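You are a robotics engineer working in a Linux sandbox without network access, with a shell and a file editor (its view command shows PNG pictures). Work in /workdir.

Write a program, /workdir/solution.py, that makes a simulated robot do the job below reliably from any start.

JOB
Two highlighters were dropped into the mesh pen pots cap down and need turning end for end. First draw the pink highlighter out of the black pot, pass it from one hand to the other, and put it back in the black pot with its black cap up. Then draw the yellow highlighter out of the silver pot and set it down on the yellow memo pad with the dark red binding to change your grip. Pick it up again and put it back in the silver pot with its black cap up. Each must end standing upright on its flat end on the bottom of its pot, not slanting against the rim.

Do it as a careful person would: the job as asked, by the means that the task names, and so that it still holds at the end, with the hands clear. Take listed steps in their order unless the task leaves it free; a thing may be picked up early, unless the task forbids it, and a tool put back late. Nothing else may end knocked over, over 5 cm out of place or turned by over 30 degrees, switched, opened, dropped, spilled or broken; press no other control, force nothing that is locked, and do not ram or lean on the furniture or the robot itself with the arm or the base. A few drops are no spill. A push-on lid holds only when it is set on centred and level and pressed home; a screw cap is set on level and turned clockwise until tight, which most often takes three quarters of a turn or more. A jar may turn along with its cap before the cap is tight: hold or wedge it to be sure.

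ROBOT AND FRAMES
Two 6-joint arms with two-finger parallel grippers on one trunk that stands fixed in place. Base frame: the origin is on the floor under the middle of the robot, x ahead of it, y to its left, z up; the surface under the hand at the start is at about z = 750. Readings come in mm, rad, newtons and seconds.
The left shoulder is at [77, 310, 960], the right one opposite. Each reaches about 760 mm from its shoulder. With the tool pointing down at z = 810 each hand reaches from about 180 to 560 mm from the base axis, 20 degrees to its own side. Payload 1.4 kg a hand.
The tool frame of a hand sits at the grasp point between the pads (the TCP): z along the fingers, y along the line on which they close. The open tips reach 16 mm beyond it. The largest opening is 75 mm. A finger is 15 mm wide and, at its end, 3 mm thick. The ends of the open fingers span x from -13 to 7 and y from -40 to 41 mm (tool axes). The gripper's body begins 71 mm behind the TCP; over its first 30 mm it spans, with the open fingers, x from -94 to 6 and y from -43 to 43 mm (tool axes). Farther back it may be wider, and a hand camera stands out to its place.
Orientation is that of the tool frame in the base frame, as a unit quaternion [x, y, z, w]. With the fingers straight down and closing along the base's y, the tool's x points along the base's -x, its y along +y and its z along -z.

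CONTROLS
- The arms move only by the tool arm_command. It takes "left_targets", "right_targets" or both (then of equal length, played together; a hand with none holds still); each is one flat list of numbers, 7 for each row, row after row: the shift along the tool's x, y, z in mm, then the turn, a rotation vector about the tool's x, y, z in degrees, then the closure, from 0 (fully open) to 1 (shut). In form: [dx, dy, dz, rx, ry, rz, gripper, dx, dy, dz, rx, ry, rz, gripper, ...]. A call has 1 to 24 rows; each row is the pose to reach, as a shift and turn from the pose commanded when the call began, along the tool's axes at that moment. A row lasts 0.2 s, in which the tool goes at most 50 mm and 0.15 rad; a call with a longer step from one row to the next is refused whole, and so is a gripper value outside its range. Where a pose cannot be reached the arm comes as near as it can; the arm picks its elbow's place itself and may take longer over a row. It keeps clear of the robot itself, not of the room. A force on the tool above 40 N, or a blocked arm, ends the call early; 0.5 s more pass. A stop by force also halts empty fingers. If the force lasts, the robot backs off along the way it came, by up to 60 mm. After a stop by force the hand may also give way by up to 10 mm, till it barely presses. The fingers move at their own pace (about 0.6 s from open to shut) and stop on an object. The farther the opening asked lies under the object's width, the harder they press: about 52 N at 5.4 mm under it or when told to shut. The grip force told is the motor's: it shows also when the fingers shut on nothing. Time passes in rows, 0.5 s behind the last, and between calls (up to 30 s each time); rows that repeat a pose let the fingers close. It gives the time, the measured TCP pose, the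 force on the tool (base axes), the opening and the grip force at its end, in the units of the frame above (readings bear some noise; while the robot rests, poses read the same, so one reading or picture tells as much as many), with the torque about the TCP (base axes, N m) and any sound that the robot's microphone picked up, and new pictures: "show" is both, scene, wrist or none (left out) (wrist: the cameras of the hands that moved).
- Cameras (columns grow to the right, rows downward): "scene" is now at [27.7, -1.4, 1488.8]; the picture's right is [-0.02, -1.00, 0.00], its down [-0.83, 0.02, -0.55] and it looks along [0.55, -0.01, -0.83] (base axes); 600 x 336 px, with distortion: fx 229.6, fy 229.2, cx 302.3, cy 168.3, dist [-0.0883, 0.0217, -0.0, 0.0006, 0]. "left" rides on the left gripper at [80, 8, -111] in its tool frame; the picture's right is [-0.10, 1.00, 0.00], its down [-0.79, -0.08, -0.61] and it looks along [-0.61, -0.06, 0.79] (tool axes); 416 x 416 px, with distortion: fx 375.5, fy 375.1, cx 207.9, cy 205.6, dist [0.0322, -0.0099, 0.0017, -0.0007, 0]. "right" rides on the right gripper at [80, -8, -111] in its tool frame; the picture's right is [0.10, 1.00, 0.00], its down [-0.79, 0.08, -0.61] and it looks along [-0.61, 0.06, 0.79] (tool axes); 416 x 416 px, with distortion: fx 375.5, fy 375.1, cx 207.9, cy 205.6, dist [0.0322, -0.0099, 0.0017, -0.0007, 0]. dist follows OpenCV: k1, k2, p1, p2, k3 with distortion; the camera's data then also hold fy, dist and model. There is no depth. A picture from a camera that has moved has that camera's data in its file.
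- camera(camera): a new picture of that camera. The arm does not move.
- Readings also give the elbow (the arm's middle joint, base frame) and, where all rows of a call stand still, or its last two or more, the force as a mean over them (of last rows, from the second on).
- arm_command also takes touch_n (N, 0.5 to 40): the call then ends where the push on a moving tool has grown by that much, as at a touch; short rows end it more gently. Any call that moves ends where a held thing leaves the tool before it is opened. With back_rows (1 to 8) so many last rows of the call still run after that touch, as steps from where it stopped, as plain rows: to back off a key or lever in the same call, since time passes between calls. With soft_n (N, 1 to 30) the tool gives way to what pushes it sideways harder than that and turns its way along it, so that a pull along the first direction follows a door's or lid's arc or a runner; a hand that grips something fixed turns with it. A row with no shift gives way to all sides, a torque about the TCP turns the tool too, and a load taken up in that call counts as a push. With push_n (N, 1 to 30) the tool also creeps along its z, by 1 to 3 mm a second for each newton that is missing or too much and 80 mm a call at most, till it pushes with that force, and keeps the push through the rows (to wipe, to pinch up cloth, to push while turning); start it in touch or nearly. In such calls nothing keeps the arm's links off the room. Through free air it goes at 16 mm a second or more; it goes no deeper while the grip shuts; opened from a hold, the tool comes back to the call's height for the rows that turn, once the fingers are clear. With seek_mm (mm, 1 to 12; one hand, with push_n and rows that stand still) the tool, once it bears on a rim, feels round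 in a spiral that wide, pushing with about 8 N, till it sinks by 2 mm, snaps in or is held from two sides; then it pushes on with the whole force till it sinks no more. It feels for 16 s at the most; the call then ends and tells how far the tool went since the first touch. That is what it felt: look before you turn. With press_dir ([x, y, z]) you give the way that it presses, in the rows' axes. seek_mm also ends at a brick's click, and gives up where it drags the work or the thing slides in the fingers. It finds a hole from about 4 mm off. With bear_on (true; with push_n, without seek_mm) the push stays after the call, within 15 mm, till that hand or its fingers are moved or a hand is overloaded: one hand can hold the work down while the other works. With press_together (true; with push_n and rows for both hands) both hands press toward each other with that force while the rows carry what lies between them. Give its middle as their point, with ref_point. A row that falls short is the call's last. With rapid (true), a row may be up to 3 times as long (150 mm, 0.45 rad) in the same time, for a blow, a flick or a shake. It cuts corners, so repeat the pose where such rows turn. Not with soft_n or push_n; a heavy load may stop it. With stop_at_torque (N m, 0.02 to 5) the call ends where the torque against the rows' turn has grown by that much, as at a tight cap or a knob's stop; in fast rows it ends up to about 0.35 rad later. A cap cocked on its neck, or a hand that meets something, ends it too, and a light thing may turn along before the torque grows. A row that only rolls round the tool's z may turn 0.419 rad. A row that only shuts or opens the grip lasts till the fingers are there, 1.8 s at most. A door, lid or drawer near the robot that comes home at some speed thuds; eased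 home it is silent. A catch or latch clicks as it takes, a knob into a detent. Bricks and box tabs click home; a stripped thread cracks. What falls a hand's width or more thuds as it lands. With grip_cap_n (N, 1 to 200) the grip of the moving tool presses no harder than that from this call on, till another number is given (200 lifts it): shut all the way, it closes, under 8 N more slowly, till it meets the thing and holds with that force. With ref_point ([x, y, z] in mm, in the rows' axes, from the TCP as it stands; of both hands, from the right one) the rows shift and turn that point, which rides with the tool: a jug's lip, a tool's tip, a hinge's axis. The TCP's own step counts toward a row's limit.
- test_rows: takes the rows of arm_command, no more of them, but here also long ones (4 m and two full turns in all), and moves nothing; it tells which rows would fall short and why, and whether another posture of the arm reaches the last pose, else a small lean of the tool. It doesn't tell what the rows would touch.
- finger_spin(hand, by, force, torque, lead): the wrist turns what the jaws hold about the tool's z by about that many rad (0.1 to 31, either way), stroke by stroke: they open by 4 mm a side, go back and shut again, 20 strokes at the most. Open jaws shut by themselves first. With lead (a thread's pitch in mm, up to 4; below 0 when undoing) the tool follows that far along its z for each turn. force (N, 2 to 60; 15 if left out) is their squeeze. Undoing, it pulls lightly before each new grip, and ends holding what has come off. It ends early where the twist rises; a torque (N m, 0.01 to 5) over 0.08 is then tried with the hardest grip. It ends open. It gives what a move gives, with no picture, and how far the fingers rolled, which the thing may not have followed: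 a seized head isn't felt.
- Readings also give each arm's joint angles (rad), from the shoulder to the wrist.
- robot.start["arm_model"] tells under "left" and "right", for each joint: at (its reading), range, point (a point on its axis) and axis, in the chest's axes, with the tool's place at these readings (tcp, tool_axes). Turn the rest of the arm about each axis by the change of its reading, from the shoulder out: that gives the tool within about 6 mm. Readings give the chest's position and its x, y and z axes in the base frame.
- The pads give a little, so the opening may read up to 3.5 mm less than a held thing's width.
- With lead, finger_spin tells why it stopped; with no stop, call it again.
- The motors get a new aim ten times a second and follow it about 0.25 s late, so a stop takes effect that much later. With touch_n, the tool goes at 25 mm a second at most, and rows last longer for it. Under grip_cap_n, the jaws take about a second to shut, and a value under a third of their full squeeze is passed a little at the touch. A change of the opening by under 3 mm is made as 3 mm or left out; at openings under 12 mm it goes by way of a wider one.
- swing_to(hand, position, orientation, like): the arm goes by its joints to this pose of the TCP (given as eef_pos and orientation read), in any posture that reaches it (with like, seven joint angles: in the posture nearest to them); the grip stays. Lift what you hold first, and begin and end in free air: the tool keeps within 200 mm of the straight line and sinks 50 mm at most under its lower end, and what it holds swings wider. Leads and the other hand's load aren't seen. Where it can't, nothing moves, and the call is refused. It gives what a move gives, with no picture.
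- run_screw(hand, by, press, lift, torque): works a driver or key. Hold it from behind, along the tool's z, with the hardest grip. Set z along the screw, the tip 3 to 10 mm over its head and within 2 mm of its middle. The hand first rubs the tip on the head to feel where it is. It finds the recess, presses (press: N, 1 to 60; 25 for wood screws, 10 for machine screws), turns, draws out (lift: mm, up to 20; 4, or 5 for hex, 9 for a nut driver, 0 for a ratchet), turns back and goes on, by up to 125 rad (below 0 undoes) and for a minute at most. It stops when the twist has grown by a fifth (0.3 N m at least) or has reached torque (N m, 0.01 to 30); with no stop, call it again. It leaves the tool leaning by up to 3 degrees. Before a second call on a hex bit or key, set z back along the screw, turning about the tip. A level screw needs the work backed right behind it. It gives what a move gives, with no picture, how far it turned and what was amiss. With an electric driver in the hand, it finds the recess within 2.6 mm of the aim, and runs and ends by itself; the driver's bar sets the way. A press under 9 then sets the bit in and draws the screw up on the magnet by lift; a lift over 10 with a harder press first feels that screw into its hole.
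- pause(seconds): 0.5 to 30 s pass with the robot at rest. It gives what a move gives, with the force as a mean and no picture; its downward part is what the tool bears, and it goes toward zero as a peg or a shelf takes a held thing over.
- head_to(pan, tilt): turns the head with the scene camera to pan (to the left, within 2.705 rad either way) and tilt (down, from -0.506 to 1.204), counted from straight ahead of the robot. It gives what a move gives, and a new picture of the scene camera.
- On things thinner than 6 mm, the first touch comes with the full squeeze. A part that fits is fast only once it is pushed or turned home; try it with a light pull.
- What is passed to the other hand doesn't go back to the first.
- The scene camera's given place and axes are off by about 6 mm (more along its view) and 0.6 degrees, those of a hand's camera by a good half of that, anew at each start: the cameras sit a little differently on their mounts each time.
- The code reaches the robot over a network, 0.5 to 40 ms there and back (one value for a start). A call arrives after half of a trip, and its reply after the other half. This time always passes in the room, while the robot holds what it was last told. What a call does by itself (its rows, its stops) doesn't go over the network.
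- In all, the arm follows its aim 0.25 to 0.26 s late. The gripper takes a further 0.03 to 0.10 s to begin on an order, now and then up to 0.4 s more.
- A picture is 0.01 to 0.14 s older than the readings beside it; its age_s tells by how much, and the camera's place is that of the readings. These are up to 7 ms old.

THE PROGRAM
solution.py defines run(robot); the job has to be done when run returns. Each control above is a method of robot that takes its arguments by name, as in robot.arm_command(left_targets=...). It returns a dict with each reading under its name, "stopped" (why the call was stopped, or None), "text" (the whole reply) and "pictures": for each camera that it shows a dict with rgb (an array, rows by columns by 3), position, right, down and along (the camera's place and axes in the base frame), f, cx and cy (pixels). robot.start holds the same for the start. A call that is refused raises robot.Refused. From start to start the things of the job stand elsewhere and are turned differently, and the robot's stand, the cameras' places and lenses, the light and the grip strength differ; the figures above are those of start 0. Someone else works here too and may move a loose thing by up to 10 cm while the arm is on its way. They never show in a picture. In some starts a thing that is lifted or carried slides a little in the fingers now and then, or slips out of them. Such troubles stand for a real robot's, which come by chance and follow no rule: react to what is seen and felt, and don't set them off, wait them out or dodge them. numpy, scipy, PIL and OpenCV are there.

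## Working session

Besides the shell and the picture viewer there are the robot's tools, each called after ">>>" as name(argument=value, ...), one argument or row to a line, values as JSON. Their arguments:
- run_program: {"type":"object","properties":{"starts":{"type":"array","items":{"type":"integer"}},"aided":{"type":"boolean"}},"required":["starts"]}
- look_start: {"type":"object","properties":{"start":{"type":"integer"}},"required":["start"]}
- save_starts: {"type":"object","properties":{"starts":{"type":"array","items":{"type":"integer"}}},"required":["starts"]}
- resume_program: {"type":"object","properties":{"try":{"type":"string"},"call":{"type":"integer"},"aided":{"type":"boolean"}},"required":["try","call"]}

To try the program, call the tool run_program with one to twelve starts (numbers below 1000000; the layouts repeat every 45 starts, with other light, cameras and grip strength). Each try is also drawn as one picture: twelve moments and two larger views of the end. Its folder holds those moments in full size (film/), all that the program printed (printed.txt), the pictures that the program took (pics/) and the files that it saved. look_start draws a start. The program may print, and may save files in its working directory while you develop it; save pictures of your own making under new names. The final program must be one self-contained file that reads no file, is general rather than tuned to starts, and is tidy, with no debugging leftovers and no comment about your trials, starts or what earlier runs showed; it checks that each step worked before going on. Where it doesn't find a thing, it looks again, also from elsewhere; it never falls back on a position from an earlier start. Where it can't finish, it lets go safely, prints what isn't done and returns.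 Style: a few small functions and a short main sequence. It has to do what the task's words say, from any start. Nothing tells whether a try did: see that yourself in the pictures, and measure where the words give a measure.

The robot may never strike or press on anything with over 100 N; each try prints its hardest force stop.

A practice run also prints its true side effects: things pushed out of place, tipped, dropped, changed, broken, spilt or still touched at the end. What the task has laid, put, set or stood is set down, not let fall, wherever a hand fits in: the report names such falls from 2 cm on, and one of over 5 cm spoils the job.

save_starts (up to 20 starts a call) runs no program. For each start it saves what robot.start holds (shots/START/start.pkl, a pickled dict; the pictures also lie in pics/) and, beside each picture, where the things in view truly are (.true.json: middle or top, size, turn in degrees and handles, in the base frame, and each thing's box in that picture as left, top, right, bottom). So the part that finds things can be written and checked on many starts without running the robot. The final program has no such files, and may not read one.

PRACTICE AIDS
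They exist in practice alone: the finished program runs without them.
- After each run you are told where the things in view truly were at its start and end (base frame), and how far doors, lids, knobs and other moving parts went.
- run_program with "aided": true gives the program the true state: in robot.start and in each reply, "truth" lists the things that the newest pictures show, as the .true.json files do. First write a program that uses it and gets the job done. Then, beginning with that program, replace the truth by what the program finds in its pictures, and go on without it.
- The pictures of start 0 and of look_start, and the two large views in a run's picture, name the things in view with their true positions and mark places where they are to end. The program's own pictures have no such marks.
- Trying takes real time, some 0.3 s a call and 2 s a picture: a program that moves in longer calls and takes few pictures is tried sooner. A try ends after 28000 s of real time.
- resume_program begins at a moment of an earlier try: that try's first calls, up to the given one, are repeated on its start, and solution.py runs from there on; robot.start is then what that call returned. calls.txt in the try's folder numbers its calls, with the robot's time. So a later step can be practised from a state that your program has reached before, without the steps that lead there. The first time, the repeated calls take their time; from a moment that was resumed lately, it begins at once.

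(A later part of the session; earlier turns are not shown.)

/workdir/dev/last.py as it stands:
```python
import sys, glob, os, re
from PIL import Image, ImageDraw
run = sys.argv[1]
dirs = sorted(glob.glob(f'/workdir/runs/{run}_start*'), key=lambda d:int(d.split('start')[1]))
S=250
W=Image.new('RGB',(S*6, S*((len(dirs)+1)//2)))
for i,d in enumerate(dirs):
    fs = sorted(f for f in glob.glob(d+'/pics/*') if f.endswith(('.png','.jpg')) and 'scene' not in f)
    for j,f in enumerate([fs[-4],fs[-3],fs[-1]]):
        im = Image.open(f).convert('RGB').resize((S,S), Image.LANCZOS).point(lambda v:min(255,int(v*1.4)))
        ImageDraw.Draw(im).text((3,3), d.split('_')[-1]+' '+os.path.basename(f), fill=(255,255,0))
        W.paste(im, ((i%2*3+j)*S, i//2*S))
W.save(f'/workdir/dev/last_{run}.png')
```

View /workdir/dev/last_033.png

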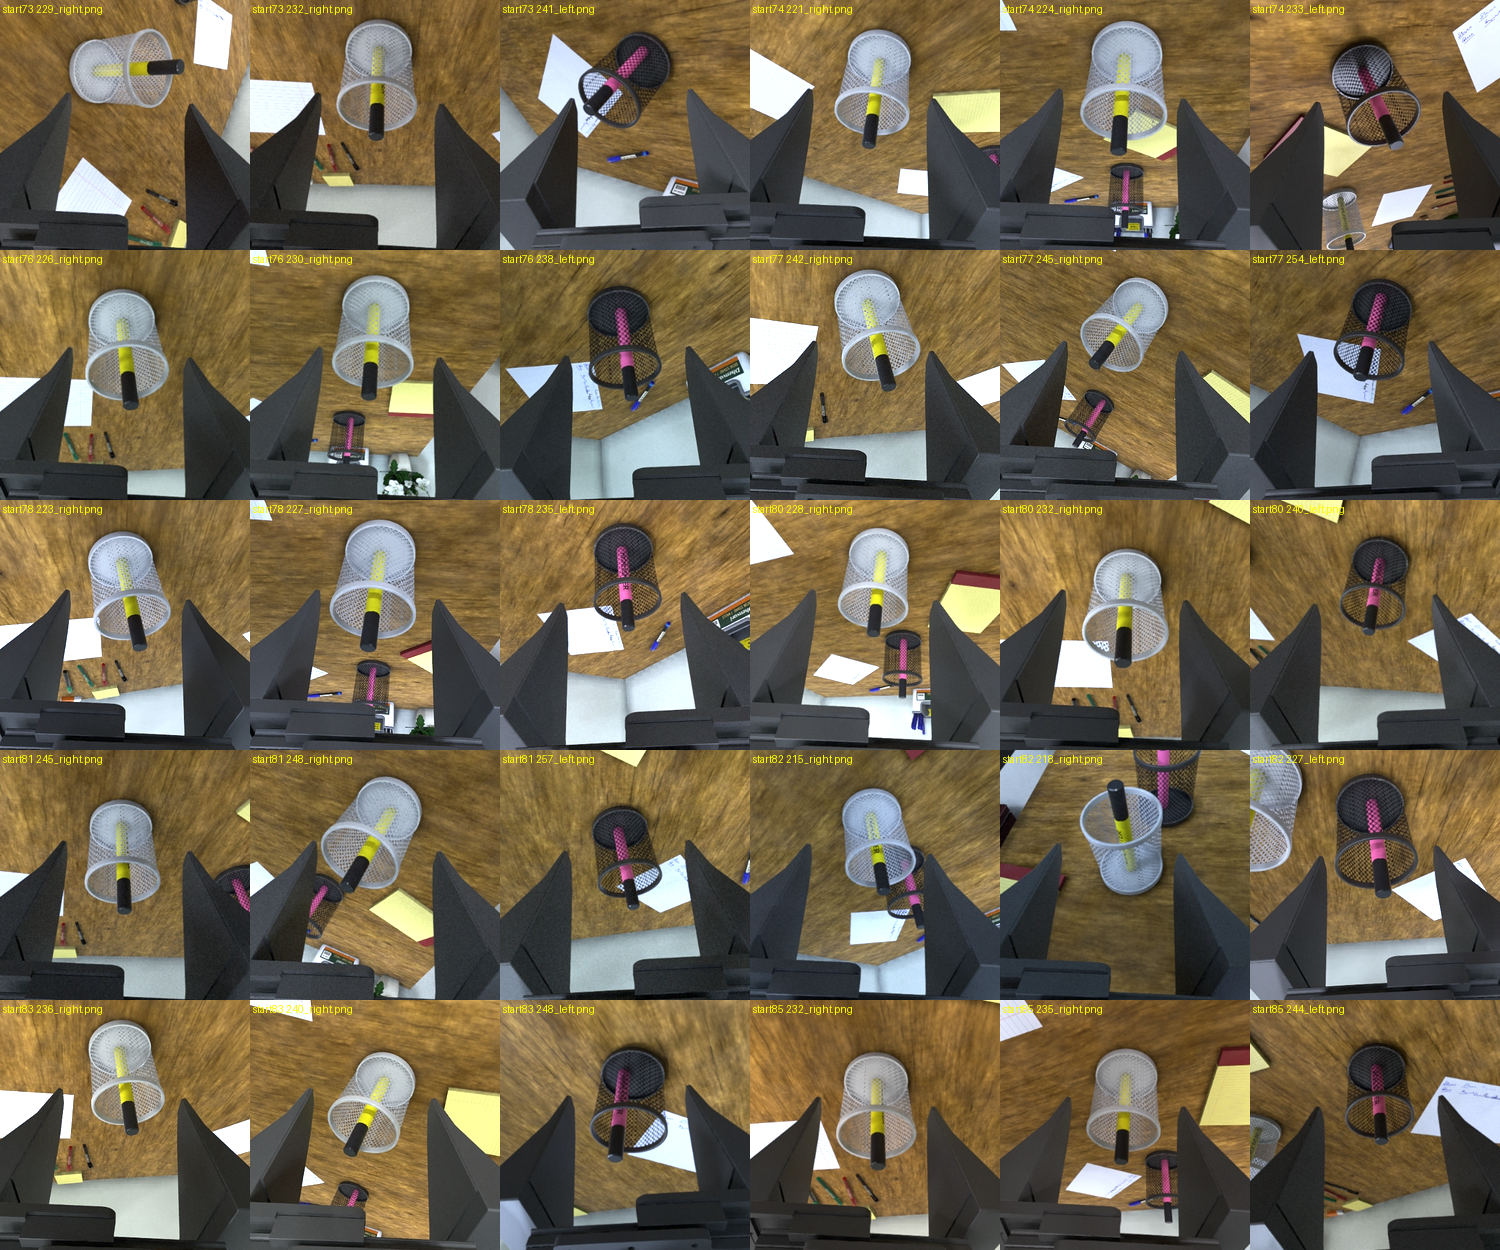

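View /workdir/runs/033_start81/film.png

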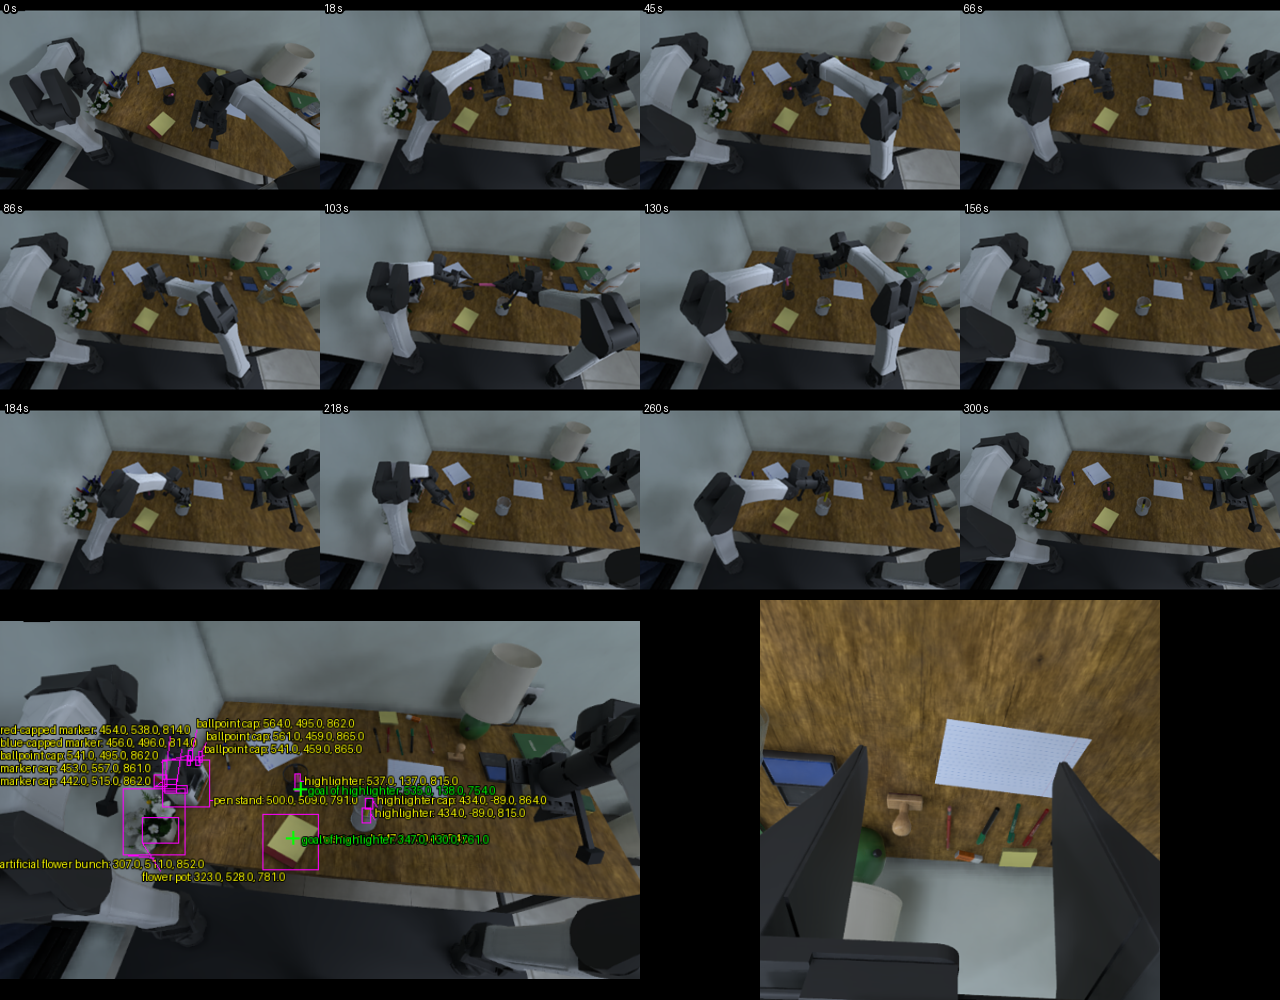

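>>> run_program(
  starts=[87,88,89,90,91,92,94,95,96,97,503,99],
)

```text
start 87: the program ran to its end; ended at 288 s after 213 calls; force stops 0; side effects: none; picture: runs/034_start87/film.png
truly, at the start (base frame, mm): highlighter middle [523.0, 149.0, 816.0], turned -150.0 degrees; pen pot top [518.0, 157.0, 754.0], turned -150.0 degrees; highlighter middle [450.0, -138.0, 815.0], turned -169.0 degrees; memo pad middle [313.0, 11.0, 754.0], turned -71.0 degrees; pen pot spare top [450.0, -130.0, 754.0], turned 0.0 degrees; artificial flower bunch middle [307.0, 511.0, 852.0], turned 4.0 degrees; marker cap middle [442.0, 515.0, 862.0], turned 83.0 degrees; flower pot middle [323.0, 528.0, 781.0], turned 4.0 degrees; marker cap middle [456.0, 515.0, 862.0], turned 90.0 degrees; marker cap middle [453.0, 557.0, 861.0], turned 180.0 degrees; black-capped marker middle [443.0, 496.0, 814.0], turned 83.0 degrees; blue-capped marker middle [456.0, 496.0, 814.0], turned 90.0 degrees; red-capped marker middle [454.0, 538.0, 814.0], turned 180.0 degrees; pen pot middle [450.0, -130.0, 799.0], turned 0.0 degrees; highlighter cap middle [450.0, -113.0, 773.0], turned -169.0 degrees; ballpoint cap middle [541.0, 459.0, 865.0], turned 90.0 degrees
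truly, at the end (base frame, mm): highlighter middle [519.0, 161.0, 815.0], turned 81.0 degrees; pen pot top [518.0, 157.0, 754.0], turned -150.0 degrees; highlighter middle [449.0, -129.0, 815.0], turned 5.0 degrees; memo pad middle [313.0, 11.0, 754.0], turned -71.0 degrees; pen pot spare top [450.0, -130.0, 754.0], turned 0.0 degrees; artificial flower bunch middle [307.0, 511.0, 852.0], turned 4.0 degrees; marker cap middle [442.0, 515.0, 862.0], turned 83.0 degrees; marker cap middle [453.0, 557.0, 861.0], turned 180.0 degrees; ballpoint cap middle [541.0, 459.0, 865.0], turned 90.0 degrees; flower pot middle [323.0, 528.0, 781.0], turned 4.0 degrees; ballpoint cap middle [541.0, 495.0, 862.0], turned 89.0 degrees; ballpoint cap middle [561.0, 459.0, 865.0], turned 22.0 degrees; red-capped marker middle [454.0, 538.0, 814.0], turned 180.0 degrees; ballpoint cap middle [564.0, 495.0, 862.0], turned 8.0 degrees; highlighter cap middle [449.0, -129.0, 864.0], turned 5.0 degrees; pen stand middle [500.0, 509.0, 791.0], turned 0.0 degrees
Both highlighters stand cap up in their pots.

start 88: the program ran to its end; ended at 281 s after 209 calls; force stops 0; side effects: none; picture: runs/034_start88/film.png
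truly, at the start (base frame, mm): highlighter middle [458.0, 136.0, 816.0], turned -31.0 degrees; pen pot top [454.0, 128.0, 754.0], turned -30.0 degrees; highlighter middle [404.0, -93.0, 815.0], turned 87.0 degrees; memo pad middle [308.0, 100.0, 754.0], turned 176.0 degrees; pen pot spare top [412.0, -95.0, 754.0], turned -104.0 degrees; artificial flower bunch middle [257.0, 511.0, 852.0], turned 4.0 degrees; marker cap middle [392.0, 515.0, 862.0], turned 83.0 degrees; marker cap middle [406.0, 515.0, 862.0], turned 90.0 degrees; marker cap middle [403.0, 557.0, 861.0], turned 180.0 degrees; flower pot middle [273.0, 528.0, 781.0], turned 4.0 degrees; black-capped marker middle [393.0, 496.0, 814.0], turned 83.0 degrees; blue-capped marker middle [406.0, 496.0, 814.0], turned 90.0 degrees; red-capped marker middle [404.0, 538.0, 814.0], turned 180.0 degrees; ballpoint cap middle [491.0, 459.0, 865.0], turned 90.0 degrees; ballpoint cap middle [491.0, 495.0, 862.0], turned 89.0 degrees; pen pot middle [412.0, -95.0, 799.0], turned -104.0 degrees
truly, at the end (base frame, mm): highlighter middle [454.0, 129.0, 815.0], turned 161.0 degrees; pen pot top [454.0, 128.0, 754.0], turned -30.0 degrees; highlighter middle [410.0, -96.0, 815.0], turned -20.0 degrees; memo pad middle [308.0, 100.0, 754.0], turned 177.0 degrees; marker cap middle [392.0, 515.0, 862.0], turned 83.0 degrees; artificial flower bunch middle [257.0, 511.0, 852.0], turned 4.0 degrees; marker cap middle [406.0, 515.0, 862.0], turned 90.0 degrees; ballpoint cap middle [491.0, 459.0, 865.0], turned 90.0 degrees; marker cap middle [403.0, 557.0, 861.0], turned 180.0 degrees; ballpoint cap middle [511.0, 459.0, 865.0], turned 22.0 degrees; black-capped marker middle [393.0, 496.0, 814.0], turned 83.0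 degrees; blue-capped marker middle [406.0, 496.0, 814.0], turned 90.0 degrees; red-capped marker middle [404.0, 538.0, 814.0], turned 180.0 degrees; flower pot middle [273.0, 528.0, 781.0], turned 4.0 degrees; ballpoint cap middle [501.0, 558.0, 864.0], turned -89.0 degrees; pen stand middle [450.0, 509.0, 791.0], turned 0.0 degrees
Both highlighters stand cap up in their pots.

start 89: the program ran to its end; ended at 278 s after 205 calls; force stops 0; side effects: none; picture: runs/034_start89/film.png
truly, at the start (base frame, mm): highlighter middle [428.0, 157.0, 816.0], turned 12.0 degrees; pen pot top [430.0, 148.0, 754.0], turned 13.0 degrees; highlighter middle [398.0, -82.0, 815.0], turned 171.0 degrees; memo pad middle [254.0, 9.0, 754.0], turned -177.0 degrees; pen pot spare top [401.0, -74.0, 754.0], turned -19.0 degrees; artificial flower bunch middle [257.0, 511.0, 852.0], turned 4.0 degrees; marker cap middle [392.0, 515.0, 862.0], turned 83.0 degrees; marker cap middle [406.0, 515.0, 862.0], turned 90.0 degrees; marker cap middle [403.0, 557.0, 861.0], turned 180.0 degrees; flower pot middle [273.0, 528.0, 781.0], turned 4.0 degrees; black-capped marker middle [393.0, 496.0, 814.0], turned 83.0 degrees; blue-capped marker middle [406.0, 496.0, 814.0], turned 90.0 degrees; red-capped marker middle [404.0, 538.0, 814.0], turned 180.0 degrees; pen pot middle [401.0, -74.0, 799.0], turned -19.0 degrees; ballpoint cap middle [491.0, 459.0, 865.0], turned 90.0 degrees; ballpoint cap middle [491.0, 495.0, 862.0], turned 89.0 degrees
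truly, at the end (base frame, mm): highlighter middle [429.0, 149.0, 815.0], turned 124.0 degrees; pen pot top [430.0, 148.0, 754.0], turned 13.0 degrees; highlighter middle [402.0, -76.0, 815.0], turned 175.0 degrees; memo pad middle [254.0, 9.0, 754.0], turned -177.0 degrees; pen pot spare top [401.0, -74.0, 754.0], turned -19.0 degrees; marker cap middle [392.0, 515.0, 862.0], turned 83.0 degrees; artificial flower bunch middle [257.0, 511.0, 852.0], turned 4.0 degrees; marker cap middle [406.0, 515.0, 862.0], turned 90.0 degrees; ballpoint cap middle [491.0, 459.0, 865.0], turned 90.0 degrees; marker cap middle [403.0, 557.0, 861.0], turned 180.0 degrees; ballpoint cap middle [511.0, 459.0, 865.0], turned 22.0 degrees; blue-capped marker middle [406.0, 496.0, 814.0], turned 90.0 degrees; red-capped marker middle [404.0, 538.0, 814.0], turned 180.0 degrees; highlighter cap middle [429.0, 149.0, 864.0], turned 124.0 degrees; flower pot middle [273.0, 528.0, 781.0], turned 4.0 degrees; pen stand middle [450.0, 509.0, 791.0], turned 0.0 degrees
Both highlighters stand cap up in their pots.

start 90: the program ran to its end; ended at 296 s after 214 calls; force stops 0; side effects: none; picture: runs/034_start90/film.png
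truly, at the start (base frame, mm): highlighter middle [467.0, 94.0, 816.0], turned 163.0 degrees; pen pot top [469.0, 103.0, 754.0], turned 163.0 degrees; highlighter middle [450.0, -138.0, 815.0], turned -169.0 degrees; memo pad middle [452.0, -19.0, 754.0], turned -94.0 degrees; pen pot spare top [450.0, -130.0, 754.0], turned 0.0 degrees; pen pot middle [450.0, -130.0, 799.0], turned 0.0 degrees; pen pot middle [469.0, 103.0, 799.0], turned 163.0 degrees; highlighter cap middle [450.0, -113.0, 773.0], turned -169.0 degrees; highlighter cap middle [473.0, 118.0, 773.0], turned 163.0 degrees; artificial flower bunch middle [307.0, 511.0, 852.0], turned 4.0 degrees; ballpoint cap middle [541.0, 459.0, 865.0], turned 90.0 degrees; marker cap middle [442.0, 515.0, 862.0], turned 83.0 degrees; black-capped marker middle [443.0, 496.0, 814.0], turned 83.0 degrees; marker cap middle [456.0, 515.0, 862.0], turned 90.0 degrees; blue-capped marker middle [456.0, 496.0, 814.0], turned 90.0 degrees; ruled sheet middle [635.0, -280.0, 750.0], its own corners [[569.0, -170.0, 750.0], [554.0, -380.0, 750.0], [701.0, -390.0, 750.0], [716.0, -180.0, 750.0]], 100% lying open
truly, at the end (base frame, mm): highlighter middle [467.0, 102.0, 815.0], turned 92.0 degrees; pen pot top [469.0, 102.0, 754.0], turned 162.0 degrees; highlighter middle [450.0, -132.0, 815.0], turned -169.0 degrees; memo pad middle [452.0, -19.0, 754.0], turned -94.0 degrees; pen pot spare top [450.0, -130.0, 754.0], turned 0.0 degrees; artificial flower bunch middle [307.0, 511.0, 852.0], turned 4.0 degrees; marker cap middle [453.0, 557.0, 861.0], turned 180.0 degrees; ballpoint cap middle [541.0, 459.0, 865.0], turned 90.0 degrees; flower pot middle [323.0, 528.0, 781.0], turned 4.0 degrees; ballpoint cap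 middle [541.0, 495.0, 862.0], turned 89.0 degrees; ballpoint cap middle [561.0, 459.0, 865.0], turned 22.0 degrees; red-capped marker middle [454.0, 538.0, 814.0], turned 180.0 degrees; ballpoint cap middle [564.0, 495.0, 862.0], turned 8.0 degrees; highlighter cap middle [450.0, -132.0, 864.0], turned -169.0 degrees; pen stand middle [500.0, 509.0, 791.0], turned 0.0 degrees; highlighter cap middle [467.0, 102.0, 864.0], turned 92.0 degrees
Both highlighters stand cap up in their pots.

start 91: the program ran to its end; ended at 289 s after 212 calls; force stops 0; side effects: none; picture: runs/034_start91/film.png
truly, at the start (base frame, mm): highlighter middle [462.0, 130.0, 816.0], turned -132.0 degrees; pen pot top [455.0, 136.0, 754.0], turned -131.0 degrees; highlighter middle [400.0, -188.0, 815.0], turned -169.0 degrees; memo pad middle [300.0, -48.0, 754.0], turned -112.0 degrees; pen pot spare top [400.0, -180.0, 754.0], turned 0.0 degrees; artificial flower bunch middle [257.0, 461.0, 852.0], turned 4.0 degrees; marker cap middle [392.0, 465.0, 862.0], turned 83.0 degrees; marker cap middle [406.0, 465.0, 862.0], turned 90.0 degrees; marker cap middle [403.0, 507.0, 861.0], turned 180.0 degrees; flower pot middle [273.0, 478.0, 781.0], turned 4.0 degrees; black-capped marker middle [393.0, 446.0, 814.0], turned 83.0 degrees; blue-capped marker middle [406.0, 446.0, 814.0], turned 90.0 degrees; pen pot middle [400.0, -180.0, 799.0], turned 0.0 degrees; red-capped marker middle [404.0, 488.0, 814.0], turned 180.0 degrees; highlighter cap middle [400.0, -163.0, 773.0], turned -169.0 degrees; ballpoint cap middle [491.0, 409.0, 865.0], turned 90.0 degrees
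truly, at the end (base frame, mm): highlighter middle [454.0, 136.0, 815.0], turned 81.0 degrees; pen pot top [455.0, 136.0, 754.0], turned -131.0 degrees; highlighter middle [399.0, -179.0, 815.0], turned -4.0 degrees; memo pad middle [300.0, -48.0, 754.0], turned -112.0 degrees; pen pot spare top [400.0, -180.0, 754.0], turned 0.0 degrees; artificial flower bunch middle [257.0, 461.0, 852.0], turned 4.0 degrees; marker cap middle [392.0, 465.0, 862.0], turned 83.0 degrees; marker cap middle [406.0, 465.0, 862.0], turned 90.0 degrees; marker cap middle [403.0, 507.0, 861.0], turned 180.0 degrees; ballpoint cap middle [491.0, 409.0, 865.0], turned 90.0 degrees; ballpoint cap middle [491.0, 445.0, 862.0], turned 89.0 degrees; blue-capped marker middle [406.0, 446.0, 814.0], turned 90.0 degrees; ballpoint cap middle [511.0, 409.0, 865.0], turned 22.0 degrees; red-capped marker middle [404.0, 488.0, 814.0], turned 180.0 degrees; ballpoint cap middle [514.0, 445.0, 862.0], turned 8.0 degrees; highlighter cap middle [399.0, -179.0, 864.0], turned -4.0 degrees
Both highlighters stand cap up in their pots.

start 92: the program ran to its end; ended at 296 s after 217 calls; force stops 0; side effects: none; picture: runs/034_start92/film.png
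truly, at the start (base frame, mm): highlighter middle [530.0, 238.0, 816.0], turned -49.0 degrees; pen pot top [523.0, 232.0, 754.0], turned -49.0 degrees; highlighter middle [498.0, -18.0, 815.0], turned 58.0 degrees; memo pad middle [356.0, 133.0, 754.0], turned 157.0 degrees; artificial flower bunch middle [307.0, 561.0, 852.0], turned 4.0 degrees; flower pot middle [323.0, 578.0, 781.0], turned 4.0 degrees; marker cap middle [442.0, 565.0, 862.0], turned 83.0 degrees; marker cap middle [456.0, 565.0, 862.0], turned 90.0 degrees; marker cap middle [453.0, 607.0, 861.0], turned 180.0 degrees; black-capped marker middle [443.0, 546.0, 814.0], turned 83.0 degrees; pen pot middle [504.0, -24.0, 799.0], turned -133.0 degrees; blue-capped marker middle [456.0, 546.0, 814.0], turned 90.0 degrees; red-capped marker middle [454.0, 588.0, 814.0], turned 180.0 degrees; highlighter cap middle [517.0, -35.0, 773.0], turned 58.0 degrees; ballpoint cap middle [541.0, 509.0, 865.0], turned 90.0 degrees; ballpoint cap middle [541.0, 545.0, 862.0], turned 89.0 degrees
truly, at the end (base frame, mm): highlighter middle [517.0, 225.0, 815.0], turned 50.0 degrees; pen pot top [523.0, 232.0, 754.0], turned -49.0 degrees; highlighter middle [503.0, -27.0, 815.0], turned -14.0 degrees; memo pad middle [356.0, 133.0, 754.0], turned 157.0 degrees; pen pot spare top [504.0, -24.0, 754.0], turned -132.0 degrees; artificial flower bunch middle [307.0, 561.0, 852.0], turned 4.0 degrees; marker cap middle [442.0, 565.0, 862.0], turned 83.0 degrees; marker cap middle [456.0, 565.0, 862.0], turned 90.0 degrees; highlighter cap middle [517.0, 225.0, 864.0], turned 50.0 degrees; blue-capped marker middle [456.0, 546.0, 814.0], turned 90.0 degrees; flower pot middle [323.0, 578.0, 781.0], turned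 4.0 degrees; pen pot middle [523.0, 232.0, 799.0], turned -49.0 degrees; pen stand middle [500.0, 559.0, 791.0], turned 0.0 degrees; tumbler middle [575.0, -600.0, 795.0], turned 0.0 degrees; highlighter cap middle [503.0, -27.0, 864.0], turned -14.0 degrees
Both highlighters stand cap up in their pots.

start 94: the program ran to its end; ended at 292 s after 211 calls; force stops 0; side effects: none; picture: runs/034_start94/film.png
truly, at the start (base frame, mm): highlighter middle [417.0, 222.0, 816.0], turned 67.0 degrees; pen pot top [425.0, 219.0, 754.0], turned 67.0 degrees; highlighter middle [378.0, -75.0, 815.0], turned 18.0 degrees; memo pad middle [280.0, 152.0, 754.0], turned -86.0 degrees; pen pot spare top [379.0, -83.0, 754.0], turned -173.0 degrees; pen pot middle [425.0, 219.0, 799.0], turned 67.0 degrees; pen pot middle [379.0, -83.0, 799.0], turned -173.0 degrees; highlighter cap middle [440.0, 213.0, 773.0], turned 67.0 degrees; highlighter cap middle [381.0, -100.0, 773.0], turned 18.0 degrees; ballpoint cap middle [491.0, 509.0, 865.0], turned 90.0 degrees; ballpoint cap middle [511.0, 509.0, 865.0], turned 22.0 degrees; marker cap middle [392.0, 565.0, 862.0], turned 83.0 degrees; artificial flower bunch middle [257.0, 561.0, 852.0], turned 4.0 degrees; marker cap middle [406.0, 565.0, 862.0], turned 90.0 degrees; black-capped marker middle [393.0, 546.0, 814.0], turned 83.0 degrees; blue-capped marker middle [406.0, 546.0, 814.0], turned 90.0 degrees
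truly, at the end (base frame, mm): highlighter middle [432.0, 213.0, 815.0], turned 167.0 degrees; highlighter middle [376.0, -83.0, 815.0], turned -4.0 degrees; memo pad middle [280.0, 152.0, 754.0], turned -86.0 degrees; pen pot spare top [379.0, -83.0, 754.0], turned -172.0 degrees; artificial flower bunch middle [257.0, 561.0, 852.0], turned 4.0 degrees; marker cap middle [392.0, 565.0, 862.0], turned 83.0 degrees; marker cap middle [406.0, 565.0, 862.0], turned 90.0 degrees; highlighter cap middle [432.0, 213.0, 864.0], turned 167.0 degrees; blue-capped marker middle [406.0, 546.0, 814.0], turned 90.0 degrees; marker cap middle [403.0, 607.0, 861.0], turned 180.0 degrees; pen pot middle [424.0, 220.0, 799.0], turned 68.0 degrees; red-capped marker middle [404.0, 588.0, 814.0], turned 180.0 degrees; flower pot middle [273.0, 578.0, 781.0], turned 4.0 degrees; pen stand middle [450.0, 559.0, 791.0], turned 0.0 degrees; highlighter cap middle [376.0, -83.0, 864.0], turned -4.0 degrees; tumbler middle [525.0, -600.0, 795.0], turned 0.0 degrees
Both highlighters stand cap up in their pots.

start 95: the program ran to its end; ended at 292 s after 219 calls; force stops 0; side effects: none; picture: runs/034_start95/film.png
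truly, at the start (base frame, mm): highlighter middle [451.0, 138.0, 816.0], turned -11.0 degrees; pen pot top [449.0, 129.0, 754.0], turned -11.0 degrees; highlighter middle [422.0, -156.0, 815.0], turned -94.0 degrees; memo pad middle [276.0, -169.0, 754.0], turned -163.0 degrees; pen pot spare top [414.0, -154.0, 754.0], turned 75.0 degrees; artificial flower bunch middle [257.0, 461.0, 852.0], turned 4.0 degrees; marker cap middle [392.0, 465.0, 862.0], turned 83.0 degrees; marker cap middle [406.0, 465.0, 862.0], turned 90.0 degrees; marker cap middle [403.0, 507.0, 861.0], turned 180.0 degrees; flower pot middle [273.0, 478.0, 781.0], turned 4.0 degrees; black-capped marker middle [393.0, 446.0, 814.0], turned 83.0 degrees; blue-capped marker middle [406.0, 446.0, 814.0], turned 90.0 degrees; red-capped marker middle [404.0, 488.0, 814.0], turned 180.0 degrees; pen pot middle [414.0, -154.0, 799.0], turned 75.0 degrees; ballpoint cap middle [491.0, 409.0, 865.0], turned 90.0 degrees; ballpoint cap middle [491.0, 445.0, 862.0], turned 89.0 degrees
truly, at the end (base frame, mm): highlighter middle [448.0, 128.0, 815.0], turned 95.0 degrees; pen pot top [449.0, 129.0, 754.0], turned -11.0 degrees; highlighter middle [414.0, -151.0, 815.0], turned 62.0 degrees; memo pad middle [276.0, -169.0, 754.0], turned -163.0 degrees; pen pot spare top [414.0, -154.0, 754.0], turned 75.0 degrees; marker cap middle [392.0, 465.0, 862.0], turned 83.0 degrees; artificial flower bunch middle [257.0, 461.0, 852.0], turned 4.0 degrees; marker cap middle [406.0, 465.0, 862.0], turned 90.0 degrees; marker cap middle [403.0, 507.0, 861.0], turned 180.0 degrees; ballpoint cap middle [491.0, 409.0, 865.0], turned 90.0 degrees; ballpoint cap middle [491.0, 445.0, 862.0], turned 89.0 degrees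; blue-capped marker middle [406.0, 446.0, 814.0], turned 90.0 degrees; red-capped marker middle [404.0, 488.0, 814.0], turned 180.0 degrees; flower pot middle [273.0, 478.0, 781.0], turned 4.0 degrees; pen stand middle [450.0, 459.0, 791.0], turned 0.0 degrees; highlighter cap middle [414.0, -151.0, 864.0], turned 62.0 degrees
Setback: right arm: the pen slipped out
Both highlighters stand cap up in their pots.

start 96: the program ran to its end; ended at 272 s after 204 calls; force stops 0; side effects: none; picture: runs/034_start96/film.png
truly, at the start (base frame, mm): highlighter middle [476.0, 209.0, 816.0], turned -83.0 degrees; pen pot top [467.0, 208.0, 754.0], turned -83.0 degrees; highlighter middle [399.0, -107.0, 815.0], turned 45.0 degrees; memo pad middle [289.0, 110.0, 754.0], turned 99.0 degrees; pen pot spare top [404.0, -114.0, 754.0], turned -146.0 degrees; pen pot middle [404.0, -114.0, 799.0], turned -146.0 degrees; pen pot middle [467.0, 208.0, 799.0], turned -83.0 degrees; highlighter cap middle [452.0, 205.0, 773.0], turned -83.0 degrees; highlighter cap middle [414.0, -128.0, 773.0], turned 45.0 degrees; artificial flower bunch middle [257.0, 511.0, 852.0], turned 4.0 degrees; marker cap middle [392.0, 515.0, 862.0], turned 83.0 degrees; marker cap middle [406.0, 515.0, 862.0], turned 90.0 degrees; ballpoint cap middle [491.0, 495.0, 862.0], turned 89.0 degrees; ballpoint cap middle [514.0, 495.0, 862.0], turned 8.0 degrees; marker cap middle [403.0, 557.0, 861.0], turned 180.0 degrees; flower pot middle [273.0, 528.0, 781.0], turned 4.0 degrees
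truly, at the end (base frame, mm): highlighter middle [468.0, 208.0, 815.0], turned 95.0 degrees; pen pot top [467.0, 208.0, 754.0], turned -83.0 degrees; highlighter middle [403.0, -112.0, 815.0], turned 6.0 degrees; memo pad middle [289.0, 110.0, 754.0], turned 99.0 degrees; pen pot spare top [404.0, -114.0, 754.0], turned -145.0 degrees; artificial flower bunch middle [257.0, 511.0, 852.0], turned 4.0 degrees; marker cap middle [392.0, 515.0, 862.0], turned 83.0 degrees; marker cap middle [406.0, 515.0, 862.0], turned 90.0 degrees; ballpoint cap middle [491.0, 459.0, 865.0], turned 90.0 degrees; marker cap middle [403.0, 557.0, 861.0], turned 180.0 degrees; black-capped marker middle [393.0, 496.0, 814.0], turned 83.0 degrees; ballpoint cap middle [511.0, 459.0, 865.0], turned 22.0 degrees; ballpoint cap middle [491.0, 495.0, 862.0], turned 89.0 degrees; blue-capped marker middle [406.0, 496.0, 814.0], turned 90.0 degrees; ballpoint cap middle [514.0, 495.0, 862.0], turned 8.0 degrees; highlighter cap middle [468.0, 208.0, 864.0], turned 95.0 degrees
Both highlighters stand cap up in their pots.

start 97: the program ran to its end; ended at 284 s after 213 calls; force stops 0; side effects: none; picture: runs/034_start97/film.png
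truly, at the start (base frame, mm): highlighter middle [482.0, 161.0, 816.0], turned 167.0 degrees; pen pot top [484.0, 170.0, 754.0], turned 167.0 degrees; highlighter middle [400.0, -138.0, 815.0], turned -169.0 degrees; memo pad middle [338.0, 1.0, 754.0], turned 75.0 degrees; pen pot spare top [400.0, -130.0, 754.0], turned 0.0 degrees; artificial flower bunch middle [257.0, 511.0, 852.0], turned 4.0 degrees; marker cap middle [392.0, 515.0, 862.0], turned 83.0 degrees; marker cap middle [406.0, 515.0, 862.0], turned 90.0 degrees; marker cap middle [403.0, 557.0, 861.0], turned 180.0 degrees; pen pot middle [400.0, -130.0, 799.0], turned 0.0 degrees; flower pot middle [273.0, 528.0, 781.0], turned 4.0 degrees; black-capped marker middle [393.0, 496.0, 814.0], turned 83.0 degrees; highlighter cap middle [400.0, -113.0, 773.0], turned -169.0 degrees; blue-capped marker middle [406.0, 496.0, 814.0], turned 90.0 degrees; red-capped marker middle [404.0, 538.0, 814.0], turned 180.0 degrees; ballpoint cap middle [491.0, 459.0, 865.0], turned 90.0 degrees
truly, at the end (base frame, mm): highlighter middle [482.0, 169.0, 815.0], turned -131.0 degrees; pen pot top [484.0, 168.0, 754.0], turned 167.0 degrees; highlighter middle [397.0, -128.0, 815.0], turned -4.0 degrees; memo pad middle [338.0, 1.0, 754.0], turned 75.0 degrees; pen pot spare top [400.0, -130.0, 754.0], turned 0.0 degrees; artificial flower bunch middle [257.0, 511.0, 852.0], turned 4.0 degrees; marker cap middle [392.0, 515.0, 862.0], turned 83.0 degrees; marker cap middle [406.0, 515.0, 862.0], turned 90.0 degrees; ballpoint cap middle [491.0, 459.0, 865.0], turned 90.0 degrees; marker cap middle [403.0, 557.0, 861.0], turned 180.0 degrees; blue-capped marker middle [406.0, 496.0, 814.0], turned 90.0 degrees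; red-capped marker middle [404.0, 538.0, 814.0], turned 180.0 degrees; flower pot middle [273.0, 528.0, 781.0], turned 4.0 degrees; ballpoint cap middle [501.0, 558.0, 864.0], turned -89.0 degrees; highlighter cap middle [397.0, -128.0, 864.0], turned -4.0 degrees; pen stand middle [450.0, 509.0, 791.0], turned 0.0 degrees
Both highlighters stand cap up in their pots.

start 503: the program ran to its end; ended at 364 s after 263 calls; force stops 0; side effects: none; picture: runs/034_start503/film.png
truly, at the start (base frame, mm): highlighter middle [610.0, 258.0, 816.0], turned -163.0 degrees; pen pot top [607.0, 267.0, 754.0], turned -162.0 degrees; highlighter middle [554.0, 3.0, 815.0], turned -19.0 degrees; memo pad middle [457.0, 166.0, 754.0], turned -89.0 degrees; pen pot spare top [550.0, -4.0, 754.0], turned 151.0 degrees; artificial flower bunch middle [357.0, 561.0, 852.0], turned 4.0 degrees; pen pot middle [550.0, -4.0, 799.0], turned 151.0 degrees; highlighter cap middle [542.0, -19.0, 773.0], turned -19.0 degrees; pen pot middle [607.0, 267.0, 799.0], turned -162.0 degrees; highlighter cap middle [602.0, 282.0, 773.0], turned -163.0 degrees; marker cap middle [492.0, 565.0, 862.0], turned 83.0 degrees; marker cap middle [506.0, 565.0, 862.0], turned 90.0 degrees; flower pot middle [373.0, 578.0, 781.0], turned 4.0 degrees; blue-capped marker middle [506.0, 546.0, 814.0], turned 90.0 degrees; red-capped marker middle [504.0, 588.0, 814.0], turned 180.0 degrees
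truly, at the end (base frame, mm): highlighter middle [603.0, 261.0, 815.0], turned -35.0 degrees; pen pot top [605.0, 264.0, 754.0], turned -164.0 degrees; highlighter middle [549.0, -5.0, 815.0], turned 36.0 degrees; memo pad middle [457.0, 166.0, 754.0], turned -90.0 degrees; artificial flower bunch middle [357.0, 561.0, 852.0], turned 4.0 degrees; marker cap middle [492.0, 565.0, 862.0], turned 83.0 degrees; marker cap middle [506.0, 565.0, 862.0], turned 90.0 degrees; flower pot middle [373.0, 578.0, 781.0], turned 4.0 degrees; ballpoint cap middle [591.0, 509.0, 865.0], turned 90.0 degrees; highlighter cap middle [603.0, 261.0, 864.0], turned -35.0 degrees; ballpoint cap middle [611.0, 509.0, 865.0], turned 22.0 degrees; pen stand middle [550.0, 559.0, 791.0], turned 0.0 degrees; pen pot middle [605.0, 264.0, 799.0], turned -164.0 degrees
Both highlighters stand cap up in their pots.

start 99: the program ran to its end; ended at 282 s after 209 calls; force stops 0; side effects: none; picture: runs/034_start99/film.png
truly, at the start (base frame, mm): highlighter middle [607.0, 242.0, 816.0], turned -152.0 degrees; pen pot top [603.0, 250.0, 754.0], turned -152.0 degrees; highlighter middle [570.0, -61.0, 815.0], turned -66.0 degrees; memo pad middle [471.0, 83.0, 754.0], turned -66.0 degrees; pen pot spare top [562.0, -63.0, 754.0], turned 103.0 degrees; pen pot middle [603.0, 250.0, 799.0], turned -152.0 degrees; highlighter cap middle [546.0, -67.0, 773.0], turned -66.0 degrees; highlighter cap middle [595.0, 264.0, 773.0], turned -152.0 degrees; pen pot middle [562.0, -63.0, 799.0], turned 103.0 degrees; artificial flower bunch middle [357.0, 561.0, 852.0], turned 4.0 degrees; marker cap middle [492.0, 565.0, 862.0], turned 83.0 degrees; ballpoint cap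 middle [591.0, 509.0, 865.0], turned 90.0 degrees; blue-capped marker middle [506.0, 546.0, 814.0], turned 90.0 degrees; flower pot middle [373.0, 578.0, 781.0], turned 4.0 degrees; red-capped marker middle [504.0, 588.0, 814.0], turned 180.0 degrees
truly, at the end (base frame, mm): highlighter middle [591.0, 238.0, 815.0], turned 36.0 degrees; pen pot top [603.0, 250.0, 754.0], turned -152.0 degrees; highlighter middle [556.0, -66.0, 815.0], turned 25.0 degrees; memo pad middle [471.0, 83.0, 754.0], turned -66.0 degrees; artificial flower bunch middle [357.0, 561.0, 852.0], turned 4.0 degrees; marker cap middle [492.0, 565.0, 862.0], turned 83.0 degrees; marker cap middle [506.0, 565.0, 862.0], turned 90.0 degrees; flower pot middle [373.0, 578.0, 781.0], turned 4.0 degrees; ballpoint cap middle [591.0, 509.0, 865.0], turned 90.0 degrees; highlighter cap middle [591.0, 238.0, 864.0], turned 36.0 degrees; ballpoint cap middle [611.0, 509.0, 865.0], turned 22.0 degrees; red-capped marker middle [504.0, 588.0, 814.0], turned 180.0 degrees; pen stand middle [550.0, 559.0, 791.0], turned 0.0 degrees; pen pot middle [603.0, 250.0, 799.0], turned -152.0 degrees; highlighter cap middle [556.0, -66.0, 864.0], turned 25.0 degrees; tumbler middle [625.0, -600.0, 795.0], turned 0.0 degrees
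Both highlighters stand cap up in their pots.
```

```bash
cd /workdir/dev; python last.py 034
```

```text
(no output)
```

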